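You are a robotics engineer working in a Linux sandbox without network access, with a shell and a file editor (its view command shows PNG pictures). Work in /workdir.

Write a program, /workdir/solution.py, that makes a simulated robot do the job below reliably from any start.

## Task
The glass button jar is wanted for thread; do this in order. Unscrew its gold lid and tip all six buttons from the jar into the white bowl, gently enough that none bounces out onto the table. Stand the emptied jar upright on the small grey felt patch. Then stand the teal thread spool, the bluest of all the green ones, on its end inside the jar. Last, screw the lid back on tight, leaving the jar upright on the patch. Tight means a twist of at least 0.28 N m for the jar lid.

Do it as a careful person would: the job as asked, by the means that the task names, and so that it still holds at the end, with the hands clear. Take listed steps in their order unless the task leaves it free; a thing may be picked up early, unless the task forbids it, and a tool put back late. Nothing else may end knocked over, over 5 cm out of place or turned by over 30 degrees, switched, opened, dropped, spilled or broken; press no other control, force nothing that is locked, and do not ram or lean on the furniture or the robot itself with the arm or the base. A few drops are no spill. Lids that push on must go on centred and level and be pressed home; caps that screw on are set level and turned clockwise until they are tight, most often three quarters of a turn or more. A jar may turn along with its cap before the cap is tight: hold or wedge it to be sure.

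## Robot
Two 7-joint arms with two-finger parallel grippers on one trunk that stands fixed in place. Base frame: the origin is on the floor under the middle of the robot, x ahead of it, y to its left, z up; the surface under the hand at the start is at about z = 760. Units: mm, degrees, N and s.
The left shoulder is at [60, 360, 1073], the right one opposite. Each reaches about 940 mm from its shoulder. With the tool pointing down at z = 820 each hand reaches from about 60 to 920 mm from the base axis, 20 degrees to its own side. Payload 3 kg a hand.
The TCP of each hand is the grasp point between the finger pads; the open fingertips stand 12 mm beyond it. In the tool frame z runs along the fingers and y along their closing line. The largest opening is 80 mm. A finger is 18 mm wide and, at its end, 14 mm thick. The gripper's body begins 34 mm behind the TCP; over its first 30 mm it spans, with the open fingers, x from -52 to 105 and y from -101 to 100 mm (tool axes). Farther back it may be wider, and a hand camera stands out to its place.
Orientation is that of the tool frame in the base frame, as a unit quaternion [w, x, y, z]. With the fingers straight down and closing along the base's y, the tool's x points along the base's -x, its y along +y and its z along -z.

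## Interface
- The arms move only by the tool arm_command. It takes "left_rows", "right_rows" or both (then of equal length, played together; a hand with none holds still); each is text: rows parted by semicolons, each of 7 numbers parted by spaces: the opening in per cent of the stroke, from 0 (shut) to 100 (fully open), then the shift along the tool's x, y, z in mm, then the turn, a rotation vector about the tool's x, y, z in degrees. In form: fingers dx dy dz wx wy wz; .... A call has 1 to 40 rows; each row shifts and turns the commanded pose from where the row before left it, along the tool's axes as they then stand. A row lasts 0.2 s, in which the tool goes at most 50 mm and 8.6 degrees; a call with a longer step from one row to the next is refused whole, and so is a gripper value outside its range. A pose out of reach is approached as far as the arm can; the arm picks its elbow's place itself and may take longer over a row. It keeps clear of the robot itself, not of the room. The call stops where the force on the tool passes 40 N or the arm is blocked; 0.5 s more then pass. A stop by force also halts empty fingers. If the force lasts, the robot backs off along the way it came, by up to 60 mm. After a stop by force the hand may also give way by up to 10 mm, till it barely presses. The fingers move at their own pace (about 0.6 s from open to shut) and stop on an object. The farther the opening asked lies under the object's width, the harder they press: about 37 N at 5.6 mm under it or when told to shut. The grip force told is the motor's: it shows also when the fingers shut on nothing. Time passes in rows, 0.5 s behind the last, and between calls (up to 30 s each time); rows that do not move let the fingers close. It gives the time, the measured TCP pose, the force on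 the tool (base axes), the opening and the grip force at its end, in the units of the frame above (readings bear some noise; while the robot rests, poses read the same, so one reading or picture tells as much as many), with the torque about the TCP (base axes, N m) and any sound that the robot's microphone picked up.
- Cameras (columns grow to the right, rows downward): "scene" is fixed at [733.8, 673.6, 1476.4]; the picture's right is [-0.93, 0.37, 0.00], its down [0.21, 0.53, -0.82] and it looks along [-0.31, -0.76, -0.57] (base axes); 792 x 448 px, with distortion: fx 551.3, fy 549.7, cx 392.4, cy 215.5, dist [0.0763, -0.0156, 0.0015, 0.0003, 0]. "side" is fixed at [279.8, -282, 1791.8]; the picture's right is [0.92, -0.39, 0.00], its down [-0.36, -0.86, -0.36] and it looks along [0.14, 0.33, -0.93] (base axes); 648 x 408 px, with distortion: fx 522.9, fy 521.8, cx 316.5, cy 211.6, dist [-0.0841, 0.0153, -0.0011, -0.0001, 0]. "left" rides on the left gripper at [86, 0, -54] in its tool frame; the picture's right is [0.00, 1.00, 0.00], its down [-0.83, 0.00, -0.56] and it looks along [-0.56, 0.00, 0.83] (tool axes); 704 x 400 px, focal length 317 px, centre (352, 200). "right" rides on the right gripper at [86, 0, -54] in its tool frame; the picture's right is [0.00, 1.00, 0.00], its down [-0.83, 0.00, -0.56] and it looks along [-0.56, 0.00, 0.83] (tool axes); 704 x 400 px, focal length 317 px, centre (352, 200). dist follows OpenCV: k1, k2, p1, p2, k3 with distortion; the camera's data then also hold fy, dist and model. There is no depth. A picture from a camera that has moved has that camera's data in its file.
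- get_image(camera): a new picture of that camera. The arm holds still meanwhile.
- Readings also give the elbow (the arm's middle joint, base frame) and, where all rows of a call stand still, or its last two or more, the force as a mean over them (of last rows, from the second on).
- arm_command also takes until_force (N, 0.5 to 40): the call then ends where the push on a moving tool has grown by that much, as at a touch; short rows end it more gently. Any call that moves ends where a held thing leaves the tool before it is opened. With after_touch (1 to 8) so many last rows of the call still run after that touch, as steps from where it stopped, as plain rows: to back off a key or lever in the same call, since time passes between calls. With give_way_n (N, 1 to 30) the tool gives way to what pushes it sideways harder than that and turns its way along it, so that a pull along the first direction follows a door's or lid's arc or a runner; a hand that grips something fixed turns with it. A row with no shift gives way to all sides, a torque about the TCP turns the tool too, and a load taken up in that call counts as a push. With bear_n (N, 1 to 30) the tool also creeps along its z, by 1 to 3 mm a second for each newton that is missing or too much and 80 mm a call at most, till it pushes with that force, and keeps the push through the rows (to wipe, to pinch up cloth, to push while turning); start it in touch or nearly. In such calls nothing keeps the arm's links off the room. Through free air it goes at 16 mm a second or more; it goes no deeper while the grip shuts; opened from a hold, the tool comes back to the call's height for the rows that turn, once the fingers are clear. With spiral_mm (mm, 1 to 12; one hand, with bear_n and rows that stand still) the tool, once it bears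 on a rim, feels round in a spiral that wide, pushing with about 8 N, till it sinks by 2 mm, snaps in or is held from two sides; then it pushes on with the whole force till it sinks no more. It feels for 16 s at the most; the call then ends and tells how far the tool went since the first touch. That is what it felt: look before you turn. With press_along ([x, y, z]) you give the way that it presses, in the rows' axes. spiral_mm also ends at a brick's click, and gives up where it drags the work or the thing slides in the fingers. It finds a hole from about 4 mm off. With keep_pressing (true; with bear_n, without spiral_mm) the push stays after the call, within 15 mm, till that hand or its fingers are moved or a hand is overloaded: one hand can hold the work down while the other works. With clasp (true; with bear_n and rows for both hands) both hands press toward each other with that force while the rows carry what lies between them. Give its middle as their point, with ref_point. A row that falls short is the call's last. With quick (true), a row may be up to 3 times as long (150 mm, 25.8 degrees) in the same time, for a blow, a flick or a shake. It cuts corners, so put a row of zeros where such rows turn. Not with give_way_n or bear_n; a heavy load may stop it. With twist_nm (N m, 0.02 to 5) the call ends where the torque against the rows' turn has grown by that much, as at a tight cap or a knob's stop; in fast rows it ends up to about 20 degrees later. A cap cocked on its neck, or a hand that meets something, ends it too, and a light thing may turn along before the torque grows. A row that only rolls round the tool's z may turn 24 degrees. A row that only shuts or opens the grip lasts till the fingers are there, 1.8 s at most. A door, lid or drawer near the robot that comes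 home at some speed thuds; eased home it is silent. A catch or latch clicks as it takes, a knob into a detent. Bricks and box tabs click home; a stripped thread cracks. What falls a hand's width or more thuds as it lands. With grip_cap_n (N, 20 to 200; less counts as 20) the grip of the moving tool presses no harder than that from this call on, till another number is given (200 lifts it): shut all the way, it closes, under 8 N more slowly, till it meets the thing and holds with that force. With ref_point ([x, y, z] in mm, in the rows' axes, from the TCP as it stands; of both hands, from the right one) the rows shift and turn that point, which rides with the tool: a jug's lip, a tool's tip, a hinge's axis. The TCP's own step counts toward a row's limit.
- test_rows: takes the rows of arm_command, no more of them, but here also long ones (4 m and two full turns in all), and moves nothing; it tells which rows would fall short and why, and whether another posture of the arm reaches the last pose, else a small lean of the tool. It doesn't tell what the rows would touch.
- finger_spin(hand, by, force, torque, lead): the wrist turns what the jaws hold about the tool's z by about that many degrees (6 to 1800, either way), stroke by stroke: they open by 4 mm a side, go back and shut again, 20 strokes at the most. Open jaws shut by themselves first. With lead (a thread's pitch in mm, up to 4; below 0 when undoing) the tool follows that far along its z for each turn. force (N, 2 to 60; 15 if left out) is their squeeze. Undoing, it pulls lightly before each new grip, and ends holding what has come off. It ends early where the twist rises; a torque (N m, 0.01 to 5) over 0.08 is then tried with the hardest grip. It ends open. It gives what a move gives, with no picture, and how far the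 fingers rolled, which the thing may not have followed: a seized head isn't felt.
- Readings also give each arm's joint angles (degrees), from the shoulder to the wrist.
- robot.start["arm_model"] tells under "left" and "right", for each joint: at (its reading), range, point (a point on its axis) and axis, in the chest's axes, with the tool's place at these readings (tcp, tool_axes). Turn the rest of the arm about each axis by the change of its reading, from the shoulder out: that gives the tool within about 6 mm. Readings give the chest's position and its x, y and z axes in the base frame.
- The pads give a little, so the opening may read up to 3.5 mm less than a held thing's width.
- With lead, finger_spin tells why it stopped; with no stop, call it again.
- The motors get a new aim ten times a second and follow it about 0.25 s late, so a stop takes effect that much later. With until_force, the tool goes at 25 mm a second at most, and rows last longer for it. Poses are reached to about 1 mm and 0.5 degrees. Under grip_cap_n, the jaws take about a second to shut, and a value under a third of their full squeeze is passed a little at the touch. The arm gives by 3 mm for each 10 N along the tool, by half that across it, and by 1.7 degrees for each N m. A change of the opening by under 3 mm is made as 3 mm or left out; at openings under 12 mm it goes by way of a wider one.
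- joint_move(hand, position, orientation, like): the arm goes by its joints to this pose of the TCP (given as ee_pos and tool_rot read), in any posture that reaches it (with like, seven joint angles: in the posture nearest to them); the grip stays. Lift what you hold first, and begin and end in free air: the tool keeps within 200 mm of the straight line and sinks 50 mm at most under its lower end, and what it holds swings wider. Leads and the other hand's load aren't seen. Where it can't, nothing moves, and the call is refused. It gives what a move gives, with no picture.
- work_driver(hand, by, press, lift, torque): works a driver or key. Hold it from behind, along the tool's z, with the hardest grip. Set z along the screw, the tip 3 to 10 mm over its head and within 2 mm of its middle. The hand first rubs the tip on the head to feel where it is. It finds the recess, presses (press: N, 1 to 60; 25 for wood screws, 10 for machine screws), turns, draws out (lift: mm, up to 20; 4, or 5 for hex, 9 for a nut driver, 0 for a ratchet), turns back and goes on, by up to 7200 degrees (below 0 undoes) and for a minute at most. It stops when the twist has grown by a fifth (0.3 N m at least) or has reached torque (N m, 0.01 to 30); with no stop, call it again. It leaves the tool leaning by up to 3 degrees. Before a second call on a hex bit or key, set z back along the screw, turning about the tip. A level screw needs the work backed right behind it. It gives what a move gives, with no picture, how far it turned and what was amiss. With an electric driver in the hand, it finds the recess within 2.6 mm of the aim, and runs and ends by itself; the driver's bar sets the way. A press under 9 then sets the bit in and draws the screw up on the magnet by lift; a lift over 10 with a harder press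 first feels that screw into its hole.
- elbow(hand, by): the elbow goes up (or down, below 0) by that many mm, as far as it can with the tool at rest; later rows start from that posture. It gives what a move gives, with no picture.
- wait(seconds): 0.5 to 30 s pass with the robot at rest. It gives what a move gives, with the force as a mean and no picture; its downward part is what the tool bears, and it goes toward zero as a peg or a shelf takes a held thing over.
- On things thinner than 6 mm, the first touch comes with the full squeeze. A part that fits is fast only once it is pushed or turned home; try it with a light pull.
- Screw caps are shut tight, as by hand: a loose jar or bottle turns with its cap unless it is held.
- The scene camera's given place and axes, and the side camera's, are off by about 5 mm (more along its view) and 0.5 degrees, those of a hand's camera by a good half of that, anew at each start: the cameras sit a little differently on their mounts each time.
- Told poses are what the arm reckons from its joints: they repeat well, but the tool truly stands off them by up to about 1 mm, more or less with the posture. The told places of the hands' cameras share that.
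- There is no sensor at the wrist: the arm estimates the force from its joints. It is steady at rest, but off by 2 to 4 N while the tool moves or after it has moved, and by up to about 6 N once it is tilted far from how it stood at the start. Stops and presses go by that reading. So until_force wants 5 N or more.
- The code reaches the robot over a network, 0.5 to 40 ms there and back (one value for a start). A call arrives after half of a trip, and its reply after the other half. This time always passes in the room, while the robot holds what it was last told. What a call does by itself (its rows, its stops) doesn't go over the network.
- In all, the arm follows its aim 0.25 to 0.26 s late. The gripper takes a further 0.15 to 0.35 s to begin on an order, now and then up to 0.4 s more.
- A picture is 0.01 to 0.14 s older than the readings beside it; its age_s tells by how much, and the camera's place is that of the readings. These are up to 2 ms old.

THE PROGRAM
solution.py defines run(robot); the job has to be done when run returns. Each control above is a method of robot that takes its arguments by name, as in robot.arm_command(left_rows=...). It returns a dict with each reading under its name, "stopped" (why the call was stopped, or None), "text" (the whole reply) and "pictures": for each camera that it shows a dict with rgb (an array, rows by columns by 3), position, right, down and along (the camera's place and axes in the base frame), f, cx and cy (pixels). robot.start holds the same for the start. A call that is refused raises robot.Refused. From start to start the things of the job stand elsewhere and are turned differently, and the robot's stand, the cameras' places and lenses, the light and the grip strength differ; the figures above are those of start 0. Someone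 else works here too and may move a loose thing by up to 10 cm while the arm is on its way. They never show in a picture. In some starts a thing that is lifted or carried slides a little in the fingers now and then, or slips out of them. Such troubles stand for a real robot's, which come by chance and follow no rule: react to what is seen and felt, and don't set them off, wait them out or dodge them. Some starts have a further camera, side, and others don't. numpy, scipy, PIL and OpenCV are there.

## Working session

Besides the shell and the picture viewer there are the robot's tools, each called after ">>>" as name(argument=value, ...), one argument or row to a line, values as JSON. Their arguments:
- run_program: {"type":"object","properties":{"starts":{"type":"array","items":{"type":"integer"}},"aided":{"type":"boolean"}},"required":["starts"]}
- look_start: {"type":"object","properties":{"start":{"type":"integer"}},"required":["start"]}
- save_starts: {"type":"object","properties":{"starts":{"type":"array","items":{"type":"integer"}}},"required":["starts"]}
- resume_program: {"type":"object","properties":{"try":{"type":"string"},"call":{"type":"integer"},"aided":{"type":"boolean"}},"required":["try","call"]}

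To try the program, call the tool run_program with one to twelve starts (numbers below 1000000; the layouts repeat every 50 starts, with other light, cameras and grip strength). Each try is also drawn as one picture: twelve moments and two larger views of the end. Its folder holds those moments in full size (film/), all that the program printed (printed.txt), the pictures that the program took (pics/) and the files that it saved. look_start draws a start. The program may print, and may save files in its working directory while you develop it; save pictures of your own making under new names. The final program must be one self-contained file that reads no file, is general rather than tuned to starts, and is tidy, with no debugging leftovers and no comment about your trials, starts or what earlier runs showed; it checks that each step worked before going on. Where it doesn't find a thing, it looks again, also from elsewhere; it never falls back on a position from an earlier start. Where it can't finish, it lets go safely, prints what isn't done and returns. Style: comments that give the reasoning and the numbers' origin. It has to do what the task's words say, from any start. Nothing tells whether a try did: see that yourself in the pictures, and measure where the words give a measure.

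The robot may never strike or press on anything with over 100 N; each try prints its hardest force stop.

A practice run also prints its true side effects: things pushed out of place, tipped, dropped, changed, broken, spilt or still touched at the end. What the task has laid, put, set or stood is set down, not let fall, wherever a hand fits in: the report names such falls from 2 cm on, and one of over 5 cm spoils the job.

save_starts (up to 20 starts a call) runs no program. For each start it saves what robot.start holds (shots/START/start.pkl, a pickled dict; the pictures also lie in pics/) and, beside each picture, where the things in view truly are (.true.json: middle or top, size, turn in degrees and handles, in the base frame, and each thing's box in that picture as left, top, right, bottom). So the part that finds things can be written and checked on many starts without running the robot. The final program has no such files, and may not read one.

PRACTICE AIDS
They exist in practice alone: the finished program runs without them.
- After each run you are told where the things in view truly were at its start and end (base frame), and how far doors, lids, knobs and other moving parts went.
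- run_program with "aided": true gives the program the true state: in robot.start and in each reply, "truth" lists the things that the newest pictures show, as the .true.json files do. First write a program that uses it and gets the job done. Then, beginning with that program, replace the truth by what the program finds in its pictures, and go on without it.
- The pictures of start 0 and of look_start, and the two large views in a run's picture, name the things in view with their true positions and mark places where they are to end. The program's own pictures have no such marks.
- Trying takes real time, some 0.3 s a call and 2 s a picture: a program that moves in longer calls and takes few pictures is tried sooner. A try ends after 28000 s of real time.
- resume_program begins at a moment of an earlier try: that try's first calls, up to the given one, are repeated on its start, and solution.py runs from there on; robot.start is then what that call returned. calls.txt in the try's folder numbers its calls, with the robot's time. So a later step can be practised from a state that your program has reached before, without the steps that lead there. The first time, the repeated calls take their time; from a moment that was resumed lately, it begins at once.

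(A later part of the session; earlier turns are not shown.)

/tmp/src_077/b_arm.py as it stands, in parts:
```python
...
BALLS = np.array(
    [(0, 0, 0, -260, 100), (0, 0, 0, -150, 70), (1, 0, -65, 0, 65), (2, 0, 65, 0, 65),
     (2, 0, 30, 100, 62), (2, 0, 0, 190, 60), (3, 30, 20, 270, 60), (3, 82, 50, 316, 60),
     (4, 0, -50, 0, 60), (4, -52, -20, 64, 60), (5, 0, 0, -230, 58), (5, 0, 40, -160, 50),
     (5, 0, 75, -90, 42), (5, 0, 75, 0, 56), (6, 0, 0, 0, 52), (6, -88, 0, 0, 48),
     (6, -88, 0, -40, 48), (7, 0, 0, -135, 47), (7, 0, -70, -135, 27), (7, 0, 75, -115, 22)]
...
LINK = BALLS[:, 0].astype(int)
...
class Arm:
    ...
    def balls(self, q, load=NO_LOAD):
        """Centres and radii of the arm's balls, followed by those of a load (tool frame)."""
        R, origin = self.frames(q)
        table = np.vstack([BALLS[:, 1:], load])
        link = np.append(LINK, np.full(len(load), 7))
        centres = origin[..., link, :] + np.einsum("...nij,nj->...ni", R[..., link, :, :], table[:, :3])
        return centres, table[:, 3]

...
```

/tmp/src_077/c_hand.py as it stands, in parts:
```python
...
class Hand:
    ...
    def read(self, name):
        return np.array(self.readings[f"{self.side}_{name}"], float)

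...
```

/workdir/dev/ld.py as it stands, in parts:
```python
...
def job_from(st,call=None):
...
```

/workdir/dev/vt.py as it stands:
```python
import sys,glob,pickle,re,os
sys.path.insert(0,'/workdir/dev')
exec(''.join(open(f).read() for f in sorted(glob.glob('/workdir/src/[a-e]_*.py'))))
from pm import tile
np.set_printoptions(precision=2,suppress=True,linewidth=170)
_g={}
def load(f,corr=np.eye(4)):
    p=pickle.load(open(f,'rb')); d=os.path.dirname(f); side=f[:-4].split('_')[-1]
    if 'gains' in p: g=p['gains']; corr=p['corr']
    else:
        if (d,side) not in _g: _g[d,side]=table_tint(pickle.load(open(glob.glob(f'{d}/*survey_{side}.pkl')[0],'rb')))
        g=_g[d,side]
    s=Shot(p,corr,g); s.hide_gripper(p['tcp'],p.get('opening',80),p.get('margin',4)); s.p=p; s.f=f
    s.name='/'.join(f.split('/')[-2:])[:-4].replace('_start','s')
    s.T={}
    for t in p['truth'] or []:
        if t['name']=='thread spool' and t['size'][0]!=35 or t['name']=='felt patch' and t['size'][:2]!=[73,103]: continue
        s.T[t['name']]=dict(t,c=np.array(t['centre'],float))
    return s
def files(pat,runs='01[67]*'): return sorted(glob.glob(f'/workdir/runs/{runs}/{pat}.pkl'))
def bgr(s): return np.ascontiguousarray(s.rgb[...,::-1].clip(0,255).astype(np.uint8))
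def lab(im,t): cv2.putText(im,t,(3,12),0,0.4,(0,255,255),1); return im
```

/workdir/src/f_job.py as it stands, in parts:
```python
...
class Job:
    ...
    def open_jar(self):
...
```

>>> run_program(
  starts=[308,311],
  aided=true,
)

```text
start 308: the program ran to its end; ended at 540 s after 353 calls; force stops 0; side effects: none; picture: runs/087_start308/film.png
truly, at the start (base frame, mm): button jar middle [466.0, 87.0, 809.0], turned 123.0 degrees; damping bowl middle [372.0, -220.0, 786.0], turned 168.0 degrees; button middle [480.0, 88.0, 766.0], turned -157.0 degrees; button middle [452.0, 86.0, 769.0], turned -117.0 degrees; button middle [474.0, 75.0, 769.0], turned -77.0 degrees; button middle [472.0, 99.0, 769.0], turned -37.0 degrees; felt patch middle [416.0, 345.0, 761.0], turned -1.0 degrees; thread spool middle [808.0, 139.0, 778.0], turned 31.0 degrees; snap press lever middle [812.0, -210.0, 1070.0], turned to -0.0 degrees (shut 0.0, open 32.0); handwheel middle [755.0, 581.0, 975.0], turned to -0.0 degrees (shut 0.0, open 360.0); moss green thread spool middle [618.0, 278.0, 775.0], turned 34.0 degrees; lint roller middle [669.0, 396.0, 785.0], turned 1.0 degrees; jar lid middle [466.0, 87.0, 854.0], turned 123.0 degrees; forest green thread spool middle [646.0, 295.0, 775.0], turned 33.0 degrees; bobbin winder shaft middle [745.0, 640.0, 1039.0], turned to 0.0 degrees (shut 0.0, open 360.0); press ram middle [872.0, -210.0, 922.0], slid to -0.0 (shut 0.0, open 39.0)
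truly, at the end (base frame, mm): button jar middle [418.0, 348.0, 812.0], turned 55.0 degrees; damping bowl middle [372.0, -220.0, 786.0], turned 168.0 degrees; button middle [376.0, -240.0, 775.0], turned -72.0 degrees; button middle [363.0, -236.0, 772.0], turned -103.0 degrees; button middle [351.0, -212.0, 772.0], turned 159.0 degrees; button middle [390.0, -224.0, 769.0], turned 86.0 degrees; button middle [373.0, -216.0, 771.0], turned 169.0 degrees; felt patch middle [416.0, 346.0, 761.0], turned -1.0 degrees; thread spool middle [419.0, 358.0, 795.0], turned -140.0 degrees; jar lid middle [418.0, 348.0, 857.0], turned -158.0 degrees
truly, parts that move: snap press lever turns from 0 (shut) to 32 (open) degrees: -0 at the start, -0 to -0 on the way, -0 at the end; handwheel turns from 0 (shut) to 360 (open) degrees: -0 at the start, -0 to -0 on the way, -0 at the end; bobbin winder shaft turns from 0 (shut) to 360 (open) degrees: 0 at the start, 0 to 0 on the way, 0 at the end; press ram slides from 0 (shut) to 39 (open) mm: -0 at the start, -0 to -0 on the way, -0 at the end; lint roller drum turns from 0 (shut) to 360 (open) degrees: 0 at the start, 0 to 0 on the way, 0 at the end
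The lid is tightened to about 0.61 N m.
Done.

start 311: the program ran to its end; ended at 611 s after 414 calls; force stops 0; side effects: none; picture: runs/087_start311/film.png
truly, at the start (base frame, mm): button jar middle [206.0, -6.0, 809.0], turned 170.0 degrees; damping bowl middle [327.0, -196.0, 786.0], turned 15.0 degrees; button middle [192.0, -4.0, 766.0], turned 170.0 degrees; button middle [211.0, -19.0, 766.0], turned -150.0 degrees; button middle [215.0, 5.0, 766.0], turned -110.0 degrees; button middle [197.0, -17.0, 769.0], turned -70.0 degrees; button middle [220.0, -8.0, 769.0], turned -30.0 degrees; button middle [201.0, 7.0, 769.0], turned 10.0 degrees; felt patch middle [396.0, 453.0, 761.0], turned 163.0 degrees; thread spool middle [708.0, 139.0, 778.0], turned 31.0 degrees; snap press lever middle [712.0, -210.0, 1070.0], turned to -0.0 degrees (shut 0.0, open 32.0); handwheel middle [655.0, 581.0, 975.0], turned to -0.0 degrees (shut 0.0, open 360.0); bobbin winder shaft middle [645.0, 640.0, 1039.0], turned to 0.0 degrees (shut 0.0, open 360.0); stitch length dial middle [594.0, 651.0, 978.0], turned to -20.0 degrees (shut -60.0, open 60.0); bobbin winder lever middle [637.0, 692.0, 1043.0], slid to 0.0 (shut 0.0, open 20.0); press ram middle [772.0, -210.0, 922.0], slid to -0.0 (shut 0.0, open 39.0)
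truly, at the end (base frame, mm): button jar middle [399.0, 450.0, 812.0], turned -43.0 degrees; damping bowl middle [327.0, -196.0, 786.0], turned 15.0 degrees; button middle [333.0, -223.0, 773.0], turned 175.0 degrees; button middle [337.0, -205.0, 773.0], turned -179.0 degrees; button middle [342.0, -184.0, 769.0], turned -167.0 degrees; button middle [326.0, -183.0, 771.0], turned -77.0 degrees; button middle [312.0, -192.0, 771.0], turned -19.0 degrees; button middle [338.0, -213.0, 773.0], turned -26.0 degrees; felt patch middle [398.0, 454.0, 761.0], turned 163.0 degrees; thread spool middle [398.0, 450.0, 795.0], turned -166.0 degrees; jar lid middle [399.0, 450.0, 857.0], turned 130.0 degrees; stitch length dial middle [594.0, 651.0, 978.0], turned to -20.0 degrees (shut -60.0, open 60.0); bobbin winder shaft middle [645.0, 640.0, 1039.0], turned to 0.0 degrees (shut 0.0, open 360.0); handwheel middle [655.0, 581.0, 975.0], turned to -0.0 degrees (shut 0.0, open 360.0); stitch pattern dial middle [594.0, 651.0, 895.0], turned to -60.0 degrees (shut -60.0, open 60.0); linen square middle [504.0, -573.0, 773.0], its own corners [[370.0, -452.0, 773.0], [378.0, -689.0, 774.0], [621.0, -686.0, 773.0], [614.0, -449.0, 774.0]], 100% lying open
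truly, parts that move: snap press lever turns from 0 (shut) to 32 (open) degrees: -0 at the start, -0 to -0 on the way, -0 at the end; handwheel turns from 0 (shut) to 360 (open) degrees: -0 at the start, -0 to -0 on the way, -0 at the end; bobbin winder shaft turns from 0 (shut) to 360 (open) degrees: 0 at the start, 0 to 0 on the way, 0 at the end; stitch length dial turns from -60 (shut) to 60 (open) degrees: -20 at the start, -20 to -20 on the way, -20 at the end; bobbin winder lever slides from 0 (shut) to 20 (open) mm: 0 at the start, 0 to 0 on the way, 0 at the end; press ram slides from 0 (shut) to 39 (open) mm: -0 at the start, -0 to -0 on the way, -0 at the end; stitch pattern dial turns from -60 (shut) to 60 (open) degrees: -60 at the start, -60 to -60 on the way, -60 at the end; power switch slides from 0 (shut) to 22 (open) mm: 0 at the start, 0 to 0 on the way, 0 at the end
While unscrewing the lid: the left arm cannot get there
While unscrewing the lid: the left arm cannot get there
The lid is tightened to about 0.74 N m.
Done.
```

```bash
cd /workdir; python3 dev/tilt.py 087_start308 | tail -8; cat dev/tilt.py | head -20; grep -n "STOP\|!!" runs/087_start308/log.txt runs/087_start311/log.txt | head; cat runs/082_start308/printed.txt; cat runs/082_start311/printed.txt
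```

```text
087_start308 231:13 256:0 | last 352_see_jar_left.pkl
import pickle,glob,os,sys
import numpy as np
for pre in sys.argv[1:]:
  for run in sorted(glob.glob(f'runs/{pre}*')):
    fs=sorted(glob.glob(f'{run}/*.pkl'),key=lambda f:int(os.path.basename(f).split('_')[0]) if os.path.basename(f)[0].isdigit() else 0)
    seq=[]
    for f in fs:
        n=os.path.basename(f)
        if not any(k in n for k in ('see_jar','close','see_felt','seat','hold_jar','spool_in_jar','pick_lid','see_lid')): continue
        if int(n.split('_')[0])<170: continue
        p=pickle.load(open(f,'rb'))
        t=p.get('truth') or []
        sp=[x for x in t if x['name']=='thread spool' and x['size'][0]==35]
        jar=[x for x in t if x['name']=='button jar']
        if sp and jar and np.hypot(*(np.array(sp[0]['centre'])-jar[0]['centre'])[:2])<30:
            tl=sp[0].get('tilt'); tl=min(tl,180-tl)
            if not seq or abs(seq[-1][1]-tl)>2: seq.append((n.split('_')[0],tl))
            lastn=n
    print(run[5:],' '.join(f'{a}:{b}' for a,b in seq),'| last',lastn if seq else '')
runs/087_start308/log.txt:209: 114  175.6       STOP arm_command stopped in row 18 (left hand): the force on the tool changed by as much as was asked; the commanded pose now lies on the row's line, as far along as t F [0.8, -1.0, 0.7] [-1.6, 4.2, -0.6]
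runs/087_start308/log.txt:287: 143  238.9         STOP arm_command stopped in row 18 (right hand): the force on the tool changed by as much as was asked; the commanded pose now lies on the row's line, as far along as  F [0.6, -1.5, -0.4] [-3.5, 2.1, -0.6]
runs/087_start308/log.txt:373: 176  281.9         STOP arm_command stopped in row 8 (left hand): the force on the tool changed by as much as was asked; the commanded pose now lies on the row's line, as far along as th F [-0.7, -1.3, -0.7] [-1.6, 0.0, 0.5]
runs/087_start308/log.txt:405: 192  305.8         STOP arm_command stopped in row 19 (left hand): the force on the tool changed by as much as was asked; the commanded pose now lies on the row's line, as far along as t F [0.2, -1.6, 0.6] [-1.5, 0.2, -1.1]
runs/087_start308/log.txt:556: 258  394.8           STOP arm_command stopped in row 17 (right hand): the force on the tool changed by as much as was asked; the commanded pose now lies on the row's line, as far along as  F [2.7, -1.2, 0.9] [-2.3, 3.5, 0.9]
runs/087_start308/log.txt:683: 313  462.7     STOP arm_command stopped in row 15 (left hand): the force on the tool changed by as much as was asked; the commanded pose now lies on the row's line, as far along as t F [0.9, -1.9, -1.4] [-2.9, 1.7, -2.5]
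runs/087_start308/log.txt:685: 314  466.1     STOP arm_command stopped in row 1 (left hand): it sank and bears again, or is held from two sides; the commanded pose is now the measured one F [-0.8, -0.4, -1.1] [-3.2, 1.1, -1.8]
runs/087_start308/log.txt:704: 333  508.3     STOP arm_command stopped in row 7 (left hand): the torque grew by the amount asked; the commanded pose is now the measured one F [2.4, -1.2, -0.7] [-2.0, 0.8, -1.5]
runs/087_start311/log.txt:53:  38   34.3     STOP joint_move stopped (right hand): the arm was blocked (upper arm on the other arm); the commanded pose is now the measured one F [-1.3, 1.9, 1.8] [-1.2, 0.0, 0.4]
runs/087_start311/log.txt:54:  38   34.3     !! try_travel the left arm was stopped: stopped (right hand): the arm was blocked (upper arm on the other arm); the commanded pose is now the measured one
While tipping the buttons into the bowl: the right hand was stopped: stopped in row 16 (right hand): the held thing left the tool; the commanded pose is now the measured one
While letting go: the right hand was stopped: stopped in row 4 (right hand): the force on the tool passed its limit at 45 N (the readings are from after the stop); the commanded pose is now the measured one
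While letting go: the right hand was stopped: stopped in row 30 (right hand): the force on the tool passed its limit at 42 N (the readings are from after the stop); the commanded pose is now the measured one
While letting go: the right hand was stopped: stopped in row 31 (right hand): the force on the tool passed its limit at 45 N (the readings are from after the stop); the commanded pose is now the measured one
While letting go: the right hand was stopped: stopped in row 31 (right hand): the force on the tool passed its limit at 44 N (the readings are from after the stop); the commanded pose is now the measured one
Not done: tipping the buttons into the bowl, standing the emptied jar on the felt, standing the spool in the jar, screwing the lid on, leaving the jar on the felt
While unscrewing the lid: the left arm cannot get there
While unscrewing the lid: the left arm cannot get there
While tipping the buttons into the bowl: the right hand was stopped: stopped in row 28 (right hand): the held thing left the tool; the commanded pose is now the measured one
While tipping the buttons into the bowl: the jar was not found
While tipping the buttons into the bowl: the jar was not found
While tipping the buttons into the bowl: the jar was not found
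While tipping the buttons into the bowl: the jar was not found
While tipping the buttons into the bowl: the jar was not found
While tipping the buttons into the bowl: the jar was not found
While tipping the buttons into the bowl: the jar was not found
Not done: tipping the buttons into the bowl, standing the emptied jar on the felt, standing the spool in the jar, screwing the lid on, leaving the jar on the felt
```

View /workdir/runs/086_start209/film.png

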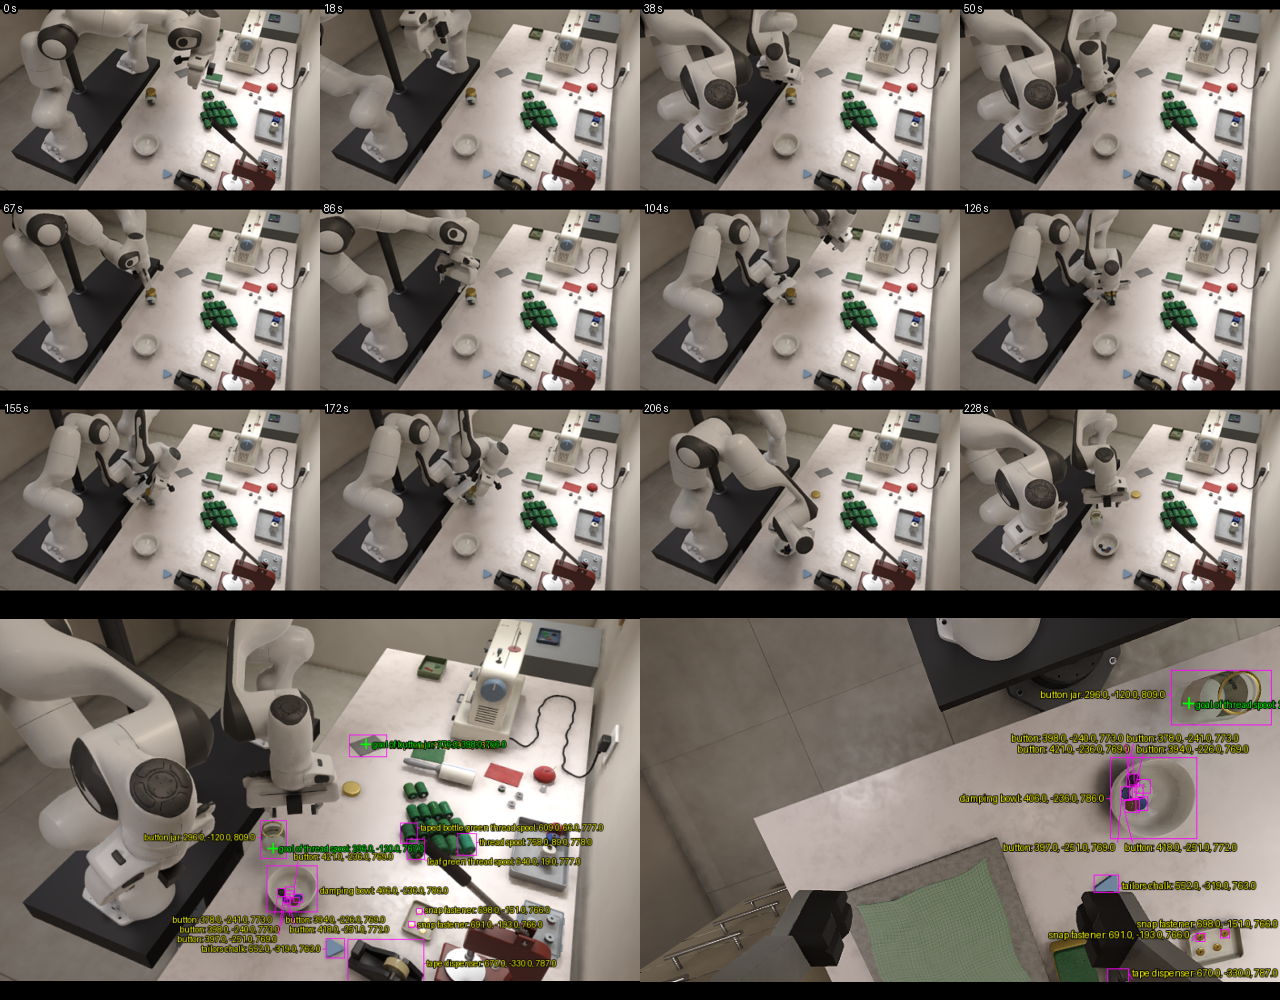

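```bash
cd /workdir && sed -n 25,110p runs/087_start311/log.txt | cut -c1-220; sed -n 30,42p runs/087_start311/poses.txt | cut -c1-330; grep -l "was blocked" runs/*/log.txt runs/*/printed.txt runs/*/calls.txt 2>/dev/null
```

```text
  30   18.9   find_lid 861.00 [ 672.2 -258.5  760. ] 480 arr -> None  
  30   18.9   find_bowl [447.1 261.8 760. ] 480 -> (None,0.35)  
  30   18.9   find_bowl [ 449.3 -259.4  760. ] 480 -> (T[ 320.8 -194.4  760. ] z[  0   0 100],0.64)  
  30   18.9   find_felt [447.1 261.8 760. ] 480 -> (T[397.1 447.8 763. ] z[  0   0 100],0.72)  cpu 1.8
  30   18.9   find_felt [ 449.3 -259.4  760. ] 480 -> (None,0.43)  cpu 1.8
  30   18.9   bluest_green [447.1 261.8 760. ] 650 -> ([702.1 146.8 785. ],0.67,0.51)  
  30   18.9   bluest_green [ 449.3 -259.4  760. ] 650 -> ([614.3 259.6 785. ],0.46,0.42)  
  30   18.9   bluest_green [671.2 257.9 760. ] 650 -> ([714.2 146.9 785. ],0.68,0.53)  
  30   18.9   bluest_green [ 672.2 -258.5  760. ] 650 -> ([713.2 150.5 785. ],0.64,0.46)  
  30   18.9   bluest_green [834.7 262.2 760. ] 650 -> ([707.7 147.2 785. ],0.67,0.53)  
  30   18.9   bluest_green [ 836.5 -261.6  760. ] 650 -> ([705.5 151.4 785. ],0.64,0.43)  
  30   18.9   rest right
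  30   18.9     right.rank ((T[ 300. -500. 1150.] z[-40  14 -91])) -> ((0.34,0,[[-0.3 -0.6 -0.2  2.4 -0.1  1.8 -0. ]]))  
  31   26.6     right.try_travel [-0.3 -0.6 -0.2  2.4 -0.1  1.8 -0. ] T[ 300. -500. 1150.] z[-40  14 -91] -> True  
  31   26.6   see_jar 
  31   26.6     left.rank [60] -> [56]  
  33   30.1     left.try_travel [1.  0.4 0.2 1.9 0.  1.6 0.1] T[243.7 -73.6 927.4] z[-33  57 -75] -> True  
  34   30.1     shot 034_see_jar_left.pkl
  34   30.1     fit_outline arr T[205.6 -10.5 861. ] z[  0   0 100] [6] 10 -> (T[204.1 -11.  861.3] z[  0   0 100],0.85)  
  34   30.1     find_lid 861.00 [205.6 -10.5 861. ] 110 arr [6] -> T[204.1 -11.  861.3] z[  0   0 100]  
  34   30.1   <see_jar -> None [204.1 -11.  760. ] err [-1.9 -5. ] 
  34   30.1   calibrate left
  34   30.1     left.rank [54] -> [52]  
  35   31.2     left.try_travel [1.1 0.5 0.  1.8 0.1 1.6 0.1] T[240.7 -71.5 897.3] z[-36  63 -69] -> True  
  36   31.2     shot 036_calibrate_left.pkl
  36   31.2     fit_outline arr T[206.1 -11.  861. ] z[  0   0 100] [6] 10 -> (T[204.4 -10.9 862. ] z[  0   0 100],0.91)  
  36   31.2     find_lid 861.00 [204.1 -11.  861. ] 40 arr [6] -> T[204.4 -10.9 862. ] z[  0   0 100]  
  36   31.2     left.rank [33] -> [33]  
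  38   34.3     STOP joint_move stopped (right hand): the arm was blocked (upper arm on the other arm); the commanded pose is now the measured one F [-1.3, 1.9, 1.8] [-1.2, 0.0, 0.4]
  38   34.3     !! try_travel the left arm was stopped: stopped (right hand): the arm was blocked (upper arm on the other arm); the commanded pose is now the measured one
  38   34.3     see_jar left
  38   34.3       left.rank [60] -> [56]  
  39   35.3       left.try_travel [ 1.6  0.3  0.1  2.3 -0.7  1.4 -0.5] T[128.3 -56.5 906.1] z[ 72  42 -55] -> True  
  40   35.3       shot 040_see_jar_left.pkl
  40   35.3       fit_outline arr T[200.1  -9.  861. ] z[  0   0 100] [6] 10 -> (T[202.   -6.8 861.1] z[  0   0 100],0.98)  
  40   35.3       find_lid 861.00 [204.1 -11.  861. ] 110 arr [6] -> T[202.   -6.8 861.1] z[  0   0 100]  
  40   35.3     <see_jar -> None [202.   -6.8 760. ] err [-4.  -0.8] 
  40   35.3     left.rank [54] -> [52]  
  41   36.3     left.try_travel [ 1.5  0.2  0.1  2.3 -0.6  1.3 -0.5] T[148.8 -53.4 897.3] z[ 55  46 -69] -> True  
  42   36.3     shot 042_calibrate_left.pkl
  42   36.3     fit_outline arr T[200.   -6.8 861. ] z[  0   0 100] [6] 10 -> (T[202.6  -7.3 861.3] z[  0   0 100],0.95)  
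  42   36.3     find_lid 861.00 [202.   -6.8 861. ] 40 arr [6] -> T[202.6  -7.3 861.3] z[  0   0 100]  
  42   36.3     left.rank [33] -> [33]  
  43   38.2     left.try_travel [ 1.2  0.2 -0.1  2.2  0.1  1.2  0.1] T[230.3 -52.9 919.2] z[-22  38 -90] -> True  
  44   38.2     shot 044_calibrate_left.pkl
  44   38.2     fit_outline arr T[202.  -10.8 861. ] z[  0   0 100] [6] 10 -> (T[204.  -10.1 861.7] z[  0   0 100],0.91)  
  44   38.2     find_lid 861.00 [202.   -6.8 861. ] 40 arr [6] -> T[204.  -10.1 861.7] z[  0   0 100]  
  44   38.2     left.rank [21] -> [21]  
  45   40.0     left.try_travel [ 0.6 -0.1  0.3  2.6  0.6  0.9  0.8] T[252.2  13.1 919.2] z[-42 -15 -90] -> True  
  46   40.0     shot 046_calibrate_left.pkl
  46   40.0     fit_outline arr T[208.   -8.8 861. ] z[  0   0 100] [6] 10 -> (T[208.   -9.7 861.6] z[  0   0 100],0.99)  
  46   40.0     find_lid 861.00 [202.   -6.8 861. ] 40 arr [6] -> T[208.   -9.7 861.6] z[  0   0 100]  
  46   40.0     camera_correction  -> (T[ 2.3 -1.5  0.5] z[  0   0 100],0.28)  
  46   40.0   <calibrate -> None T[ 2.3 -1.5  0.5] z[  0   0 100] 
  46   40.0   see_felt 
  46   40.0     left.rank [60] -> [53]  
  48   43.8     left.try_travel [-0.7 -0.2  0.2  2.6  0.5  1.1  0.7] T[395.6 501.8 963.2] z[  0 -44 -90] -> True  
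  49   43.8     shot 049_see_felt_left.pkl
  49   43.8     find_felt [397.1 447.8 760. ] 110 [202.   -6.8 760. ] T[397.1 447.8 763. ] z[  0   0 100] -> (T[397.1 451.8 763. ] z[  0   0 100],0.74)  
  49   43.8   <see_felt -> None [397.1 451.8 763. ] err [ 1.1 -1.2] 
  49   43.8   see_bowl 
  49   43.8     left.rank [60] -> [47]  
  51   48.3     left.try_travel [0.8 0.3 0.1 1.9 0.5 1.1 1.2] T[ 366.8 -166.1 1024.2] z[-38 -22 -90] -> True  
  52   48.3     shot 052_see_bowl_left.pkl
  52   48.3     find_bowl [ 320.8 -194.4  811. ] 110 -> (T[ 326.8 -197.4  760. ] z[  0   0 100],0.51)  
  52   48.3   <see_bowl -> None [ 326.8 -197.4  760. ] err [-0.2 -1.4] 
  52   48.3   see_jar 
  52   48.3     left.rank [60] -> [56]  
  53   50.0     left.try_travel [0.6 0.1 0.2 2.3 0.5 1.3 0.5] T[275.7  -5.3 927.4] z[-66   0 -75] -> True  
  54   50.0     shot 054_see_jar_left.pkl
  54   50.0     fit_outline arr T[208.   -6.8 861. ] z[  0   0 100] [6] 10 -> (T[205.8  -7.4 862.2] z[  0   0 100],0.97)  
  54   50.0     find_lid 861.00 [202.   -6.8 861. ] 110 arr [6] -> T[205.8  -7.4 862.2] z[  0   0 100]  
  54   50.0   <see_jar -> None [205.8  -7.4 760. ] err [-0.2 -1.4] 
  54   50.0   rest left
  54   50.0     left.rank ((T[ 300.  500. 1150.] z[-40 -14 -91])) -> ((0.60,0,[[-0.6 -0.6  0.1  2.4 -0.   1.8 -0.2]]))  
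  56   53.7     left.try_travel [-0.6 -0.6  0.1  2.4 -0.   1.8 -0.2] T[ 300.  500. 1150.] z[-40 -14 -91] -> True  
  56   53.7   calibrate right
  56   53.7     right.rank [54] -> [50]  
  58   57.6     right.try_travel [ 1.3 -0.1 -0.1  2.6 -0.   0.8  0.1] T[220.   19.7 934.1] z[ -5 -10 -99] -> True  
  59   57.6     shot 059_calibrate_right.pkl
  59   57.6     fit_outline arr T[201.8  -9.4 861. ] z[  0   0 100] [6] 10 -> (T[202.4  -9.3 863. ] z[  0   0 100],0.89)  
  59   57.6     find_lid 861.00 [205.8  -7.4 861. ] 40 arr [6] -> T[202.4  -9.3 863. ] z[  0   0 100]  
  59   57.6     right.rank [33] -> [31]  
  60   59.4     right.try_travel [ 1.5 -0.  -0.1  2.5 -0.5  1.  -0.7] T[163.8  26.2 919.2] z[ 34 -28 -90] -> True  
  61   59.4     shot 061_calibrate_right.pkl
  61   59.4     fit_outline arr T[203.8  -9.4 861. ] z[  0   0 100] [6] 10 -> (T[206.1  -9.2 864. ] z[  0   0 100],0.87)  
48 joint L [395.7,502.8,963.1] o80.0 F[-0.7,0.1,-0.1] M[-0.13,-0.34,0.2] q[-40,-14,7,150,27,62,41] R [300.5,-499.0,1150.1] o80.0 F[-3.1,-0.6,0.2] M[0.12,-0.38,-0.08] q[-15,-35,-10,137,-7,102,-2]
50 joint L [527.5,205.3,1000.7] o80.0 F[-0.1,0.5,-0.5] M[-0.22,-0.03,0.16] q[-4,0,14,129,27,63,55] R [300.2,-499.5,1150.1] o80.0 F[-2.7,-1.1,0.1] M[0.16,-0.3,-0.08] q[-15,-35,-10,137,-7,102,-2]
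51 joint L [366.3,-166.5,1024.6] o80.0 F[-0.8,-0.4,0.5] M[0.08,-0.16,-0.01] q[45,15,9,107,27,64,70] R [300.4,-499.2,1150.1] o80.0 F[-2.3,-1.8,-0.7] M[0.34,-0.32,-0.06] q[-15,-35,-10,137,-7,102,-2]
53 joint L [275.5,-5.4,927.6] o80.0 F[0.3,-0.6,-0.2] M[0.12,-0.14,0.03] q[38,8,10,132,30,73,31] R [300.5,-499.0,1150.1] o80.0 F[-2.4,-0.6,-1.2] M[0.18,-0.37,-0.17] q[-15,-35,-10,137,-7,102,-2]
55 joint L [409.3,255.6,1048.1] o80.0 F[-0.6,-0.5,0.1] M[0.1,-0.11,-0.01] q[1,-13,8,134,14,87,10] R [300.5,-499.2,1150.1] o80.0 F[-2.3,0.1,-2.0] M[0.14,-0.24,0.03] q[-15,-35,-10,137,-7,102,-2]
56 joint L [300.0,500.6,1150.0] o80.0 F[-0.2,-0.7,-0.9] M[-0.05,0.07,0.15] q[-34,-34,5,137,-1,102,-10] R [300.6,-499.2,1150.0] o80.0 F[-1.4,-0.3,-1.4] M[0.19,-0.18,0.06] q[-15,-35,-10,137,-7,102,-2]
57 joint L [299.9,500.3,1150.0] o80.0 F[-1.3,-0.2,-0.9] M[0.04,-0.14,0.2] q[-34,-34,5,137,-2,102,-10] R [402.4,-234.6,1041.0] o80.0 F[-1.6,0.8,-0.5] M[-0.06,-0.24,-0.03] q[28,-21,-7,142,-3,74,2]
58 joint L [299.9,500.4,1150.0] o80.0 F[-0.1,-1.1,-0.5] M[-0.04,-0.09,0.1] q[-34,-34,5,137,-2,102,-10] R [219.3,19.7,934.1] o80.0 F[-2.2,1.1,0.5] M[-0.09,-0.21,0.05] q[72,-7,-5,148,0,45,7]
60 joint L [299.9,500.1,1150.1] o80.0 F[-0.4,-1.9,0.1] M[-0.04,-0.11,-0.03] q[-34,-34,5,137,-2,102,-10] R [163.4,26.2,919.3] o80.0 F[0.3,-0.2,-2.6] M[-0.06,0.09,-0.07] q[78,-2,5,145,-27,55,-38]
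62 joint L [300.0,500.1,1150.0] o80.0 F[0.5,-1.1,-0.5] M[-0.08,-0.07,-0.03] q[-34,-34,5,137,-1,102,-10] R [203.4,-6.7,912.5] o80.0 F[0.0,-0.7,-0.1] M[0.07,-0.03,-0.06] q[68,-5,0,148,3,52,5]
63 joint L [300.1,500.2,1150.0] o80.0 F[0.4,-0.9,-0.2] M[0.05,-0.02,0.06] q[-34,-34,5,137,-1,102,-10] R [256.5,-24.4,919.1] o80.0 F[-2.2,-0.3,-0.7] M[0.1,-0.13,-0.02] q[74,-7,-23,151,30,48,49]
65 joint L [300.0,500.1,1150.0] o80.0 F[0.1,0.5,-1.1] M[-0.04,0.01,-0.03] q[-34,-34,5,137,-1,102,-10] R [389.3,-235.6,1034.7] o80.0 F[-0.8,-0.1,0.7] M[0.06,-0.14,-0.02] q[28,-21,-15,144,12,76,23]
66 joint L [300.2,499.9,1150.1] o80.0 F[-0.7,0.5,-0.5] M[-0.22,-0.03,0.02] q[-34,-34,5,137,-1,102,-10] R [299.4,-500.5,1150.3] o80.0 F[-1.5,0.1,0.3] M[0.11,-0.16,-0.02] q[-15,-35,-10,137,-7,102,-2]
runs/087_start311/log.txt
```

```bash
cd /workdir && grep -n "^3[3-9] " runs/087_start311/poses.txt | cut -c1-300; sed -n 36,40p runs/087_start311/calls.txt | cut -c1-400; cat dev/ld.py; ls runs/087_start311/*.st; cat > /tmp/t1.py <<'P'
exec(open('dev/ld.py').read())
import pickle,glob
jms=pickle.load(open('runs/087_start311/jms.pk','rb'))
j=job_from(sorted(glob.glob('runs/087_start311/state_*open_jar.st'))[0],72)
for k,(jm,_) in enumerate(jms[:12]):
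    h=getattr(j,jm[0]); qs=np.linspace(jm[1],jm[2],21)
    a,ra=h.arm.balls(qs); b,rb=h.other.arm.balls(jm[3])
    G=np.linalg.norm(a[:,:,None]-b,axis=-1)-ra[:,None]-rb
    i=np.unravel_index(G.argmin(),G.shape)
    print(k,jm[0],np.degrees(jm[1]).round(),np.degrees(jm[2]).round(),'gap %.0f at %d'%(G.min(),i[0]),BALLS[i[1]],BALLS[i[2]], a[i[0],i[1]].round(), b[i[2]].round())
P
python3 /tmp/t1.py
```

```text
21:33 joint L [243.3,-74.1,926.9] o80.0 F[-0.3,1.1,0.3] M[-0.22,0.02,0.18] q[53,23,14,109,0,90,8] R [299.8,-500.2,1150.0] o80.0 F[-2.8,0.6,-1.5] M[-0.12,-0.3,0.13] q[-15,-35,-10,137,-7,102,-2]
22:35 joint L [241.1,-71.0,896.6] o80.0 F[0.1,-0.2,-1.1] M[0.08,0.09,0.2] q[64,28,1,106,4,92,4] R [300.1,-500.0,1150.0] o80.0 F[-2.1,0.9,-1.0] M[-0.15,-0.27,0.03] q[-15,-35,-10,137,-7,102,-2]
23:37 joint L [201.5,61.7,1068.3] o80.0 F[-1.2,0.9,-0.4] M[-0.06,-0.11,-0.11] q[79,-3,3,128,-26,111,-4] R [300.1,-499.3,1149.9] o80.0 F[-1.1,1.2,-0.6] M[-0.15,-0.13,0.12] q[-15,-35,-10,137,-7,102,-2]
24:38 joint L [206.3,-19.5,977.4] o80.0 F[-1.3,1.9,1.8] M[-0.38,0.16,-0.02] q[80,7,7,129,-38,91,-14] R [300.3,-499.5,1150.1] o80.0 F[-1.2,0.0,0.4] M[0.02,-0.18,0.03] q[-15,-35,-10,137,-7,102,-2]
25:39 joint L [128.5,-55.9,906.3] o80.0 F[-1.2,1.7,0.2] M[-0.26,-0.08,0.04] q[89,16,9,130,-43,82,-26] R [300.3,-499.3,1150.1] o80.0 F[-1.2,-0.3,-0.6] M[0.17,-0.24,-0.08] q[-15,-35,-10,137,-7,102,-2]
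36 31.2 s get_image
37 32.9 s joint_move
38 34.3 s joint_move
39 35.3 s joint_move
40 35.3 s get_image
# exec: job_from(state file, poses call) builds a Job offline
exec(open('/workdir/dev/vt.py').read()); exec(open('/workdir/src/f_job.py').read())
def job_from(st,call=None):
    d,hands,world,start=pickle.load(open(st,'rb')); run=os.path.dirname(st); call=call or int(os.path.basename(st).split('_')[1])
    s=pickle.load(open('/workdir/shots/0/start.pkl','rb')); s.update(start)
    class R: start=s
    job=Job(R); job.__dict__.update(d); job.world.__dict__.update(world)
    l=[l for l in open(run+'/poses.txt') if int(l.split()[0])<=call][-1]
    for h,q in zip((job.left,job.right),re.findall(r'q(\[[^]]*\])',l)):
        h.__dict__.update(hands[h.side]); T=h.arm.tcp(np.radians(eval(q)))
        h.readings.update({h.side+'_joint angles':eval(q),h.side+'_ee_pos':T[:3,3],h.side+'_tool_rot':np.roll(Rotation.from_matrix(T[:3,:3]).as_quat(),1)})
    return job
runs/087_start311/state_0_survey.st
runs/087_start311/state_132_open_jar.st
runs/087_start311/state_205_pour.st
runs/087_start311/state_222_check_empty.st
runs/087_start311/state_246_spool_to_jar.st
runs/087_start311/state_318_close_jar.st
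runs/087_start311/state_405_leave_jar.st
runs/087_start311/state_66_open_jar.st
runs/087_start311/state_99_open_jar.st
0 right [ 17. -45.   8. 120.   2.  96.  23.] [-15. -35. -10. 137.  -7. 102.  -2.] gap 311 at 0 [  7.   0.  80. -90.  24.] [  7.   0. -80. -90.  24.] [ 315. -135. 1429.] [ 316.  224. 1429.]
1 left [  3. -50.   5. 123.   2.  97.   7.] [ 29. -14.   8. 116.   1.  94.   7.] gap 366 at 20 [  7.   0. -80. -54.  24.] [ 2.  0. 65.  0. 65.] [ 368.   18. 1222.] [  77. -297. 1073.]
2 left [ 29. -14.   9. 116.   1.  93.   7.] [ 55.  23.  11. 109.   0.  90.   7.] gap 101 at 20 [   7.    0.  -70. -135.   27.] [ 2.  0. 65.  0. 65.] [ 228. -186. 1029.] [  77. -297. 1073.]
3 left [ 53.  23.  14. 109.  -0.  90.   8.] [ 65.  28.   0. 106.   4.  92.   4.] gap 101 at 0 [   7.    0.  -70. -135.   27.] [ 2.  0. 65.  0. 65.] [ 228. -186. 1028.] [  77. -297. 1073.]
4 left [ 64.  28.   1. 106.   4.  92.   4.] [ 86.  -3.  -4. 128. -26. 111.  -4.] gap 63 at 13 [  6. -88.   0. -40.  48.] [ 2.  0. 65.  0. 65.] [ 190. -188. 1153.] [  77. -297. 1073.]
5 left [ 79.  -3.   3. 128. -26. 111.  -4.] [ 82.  14.   9. 130. -36.  75. -26.] gap 17 at 15 [  6. -88.   0. -40.  48.] [ 2.  0. 65.  0. 65.] [  45. -174. 1096.] [  77. -297. 1073.]
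6 left [ 80.   7.   7. 129. -38.  91. -14.] [ 92.  16.   7. 130. -43.  82. -26.] gap 19 at 2 [  6. -88.   0. -40.  48.] [ 2.  0. 65.  0. 65.] [  53. -171. 1105.] [  77. -297. 1073.]
7 left [ 89.  16.   9. 130. -43.  82. -26.] [ 84.  14.   7. 131. -36.  74. -26.] gap 31 at 20 [  6. -88.   0. -40.  48.] [ 2.  0. 65.  0. 65.] [  12. -168. 1068.] [  77. -297. 1073.]
8 left [ 84.  14.   7. 131. -36.  74. -26.] [ 71.  10.  -5. 127.   4.  69.   4.] gap 6 at 5 [  6. -88.   0. -40.  48.] [ 2.  0. 65.  0. 65.] [  78. -179. 1086.] [  77. -297. 1073.]
9 left [ 68.  10.  -1. 127.   4.  69.   5.] [ 37.  -6.  16. 150.  36.  50.  46.] gap 110 at 0 [   7.    0.  -70. -135.   27.] [ 2.  0. 65.  0. 65.] [ 201. -141. 1040.] [  77. -297. 1073.]
10 left [ 40.  -6.  13. 150.  36.  50.  46.] [ -1. -10.  11. 150.  32.  56.  43.] gap 235 at 0 [  7.  93.   0. -68.  22.] [ 2.  0. 65.  0. 65.] [ 202.   -5. 1022.] [  77. -297. 1073.]
11 left [  0. -10.  10. 150.  31.  56.  43.] [-41. -14.   9. 150.  28.  62.  40.] gap 462 at 1 [  1.   0. -65.   0.  65.] [ 2.  0. 65.  0. 65.] [  62.  295. 1073.] [  77. -297. 1073.]
```

```bash
cd /workdir && grep -n "open_jar\|REFUSED\|cannot\|shift_jar\|hold_jar\|lid_hand_over\|test_rows" runs/087_start311/log.txt | cut -c1-260 | head -40; cat > /tmp/t2.py <<'P'
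exec(open('dev/ld.py').read())
import pickle,glob
j=job_from(sorted(glob.glob('runs/087_start311/state_*open_jar.st'))[0],72)
out=[]
for f in sorted(glob.glob('runs/0[6-8]*/jms.pk')):
    jms=pickle.load(open(f,'rb')); best=(1e9,)
    for k,(jm,_) in enumerate(jms):
        h=getattr(j,jm[0]); qs=np.linspace(jm[1],jm[2],11)
        a,ra=h.arm.balls(qs); b,rb=h.other.arm.balls(jm[3])
        G=(np.linalg.norm(a[:,:,None]-b,axis=-1)-ra[:,None]-rb)[:,:,LINK<=3]
        i=np.unravel_index(G.argmin(),G.shape)
        best=min(best,(round(G.min()),k,jm[0],LINK[i[1]],LINK[i[2]]))
    out.append((best,f[5:-7]))
for o in sorted(out)[:25]: print(o)
print(len(out))
P
python3 /tmp/t2.py
```

```text
122:  66   67.0 open_jar 
154:  72   76.7   hold_jar [10]
157:  78   82.8     shot 078_hold_jar_right.pkl
161:  80   85.9     shot 080_hold_jar_right.pkl
165:  82   88.1     shot 082_hold_jar_right.pkl
172:  86   94.2   lid_hand_over [5]
174:  89   99.5     REFUSED joint_move it found no way there; nothing moved gap 34 (start 65 end 34) links 7 7
176:  90   99.5     test_rows: left hand would fall short: row 5 (row 5: joint 1 at its end (1 is at the shoulder); short by 7.0 mm and 2.0 degrees; no clear posture reaches the last pose fro
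178:  90   99.5     !! lid_hand_over the left arm cannot get there
179:  90   99.5   !! open_jar the left arm cannot get there
191:  99  118.2 open_jar 
223: 105  128.2   hold_jar [10]
226: 111  134.2     shot 111_hold_jar_right.pkl
230: 113  137.4     shot 113_hold_jar_right.pkl
234: 115  139.3     shot 115_hold_jar_right.pkl
241: 119  145.9   lid_hand_over [5]
243: 122  151.3     REFUSED joint_move it found no way there; nothing moved gap 35 (start 65 end 35) links 7 7
245: 123  151.3     test_rows: left hand would fall short: row 5 (row 5: joint 1 at its end (1 is at the shoulder); short by 8.0 mm and 3.0 degrees; no clear posture reaches the last pose fro
247: 123  151.3     !! lid_hand_over the left arm cannot get there
248: 123  151.3   !! open_jar the left arm cannot get there
260: 132  170.2 open_jar 
469: 135  174.3     shift_jar ([255. -50. 760.],[295.  -5. 760.],[320. -60. 760.])
473: 141  186.0       shot 141_shift_jar_left.pkl
515: 157  209.9   hold_jar [10]
518: 164  216.8     shot 164_hold_jar_right.pkl
522: 166  220.0     shot 166_hold_jar_right.pkl
526: 168  222.1     shot 168_hold_jar_right.pkl
533: 172  228.9   lid_hand_over [5]
536: 177  235.9   <lid_hand_over -> [5]  
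537: 178  235.9   shot 178_open_jar_left.pkl
901: 338  498.3   lid_hand_over [5]
904: 340  500.4   <lid_hand_over -> [5]  
906: 341  500.4   hold_jar [6]
909: 348  509.1     shot 348_hold_jar_right.pkl
914: 350  512.9     shot 350_hold_jar_right.pkl
919: 352  514.8     shot 352_hold_jar_right.pkl
928: 356  521.1   lid_hand_over [5]
931: 358  521.9   <lid_hand_over -> [5]  
((6, 8, 'left', np.int64(6), np.int64(2)), '087_start311')
((11, 160, 'right', np.int64(5), np.int64(1)), '063_start151')
((12, 42, 'right', np.int64(7), np.int64(0)), '079_start260')
((13, 39, 'right', np.int64(6), np.int64(0)), '061_start130')
((14, 41, 'right', np.int64(7), np.int64(0)), '069_start160')
((15, 5, 'left', np.int64(6), np.int64(2)), '069_start161')
((17, 90, 'right', np.int64(5), np.int64(1)), '060_start121')
((18, 34, 'right', np.int64(6), np.int64(1)), '079_start261')
((19, 41, 'right', np.int64(7), np.int64(0)), '070_start171')
((19, 43, 'right', np.int64(7), np.int64(0)), '069_start166')
((20, 12, 'left', np.int64(7), np.int64(2)), '071_start185')
((21, 40, 'right', np.int64(7), np.int64(0)), '061_start136')
((21, 96, 'right', np.int64(6), np.int64(1)), '063_start150')
((22, 39, 'right', np.int64(6), np.int64(0)), '061_start128')
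((22, 43, 'right', np.int64(7), np.int64(0)), '071_start186')
((22, 138, 'right', np.int64(6), np.int64(1)), '060_start125')
((23, 40, 'right', np.int64(6), np.int64(0)), '071_start228')
((24, 32, 'right', np.int64(6), np.int64(1)), '079_start209')
((25, 31, 'right', np.int64(6), np.int64(1)), '071_start181')
((27, 40, 'right', np.int64(6), np.int64(1)), '060_start120')
((29, 47, 'right', np.int64(7), np.int64(0)), '077_start219')
((29, 91, 'right', np.int64(5), np.int64(1)), '077_start201')
((30, 37, 'right', np.int64(6), np.int64(0)), '063_start156')
((30, 41, 'right', np.int64(7), np.int64(0)), '060_start119')
((30, 117, 'right', np.int64(7), np.int64(0)), '070_start177')
95
```

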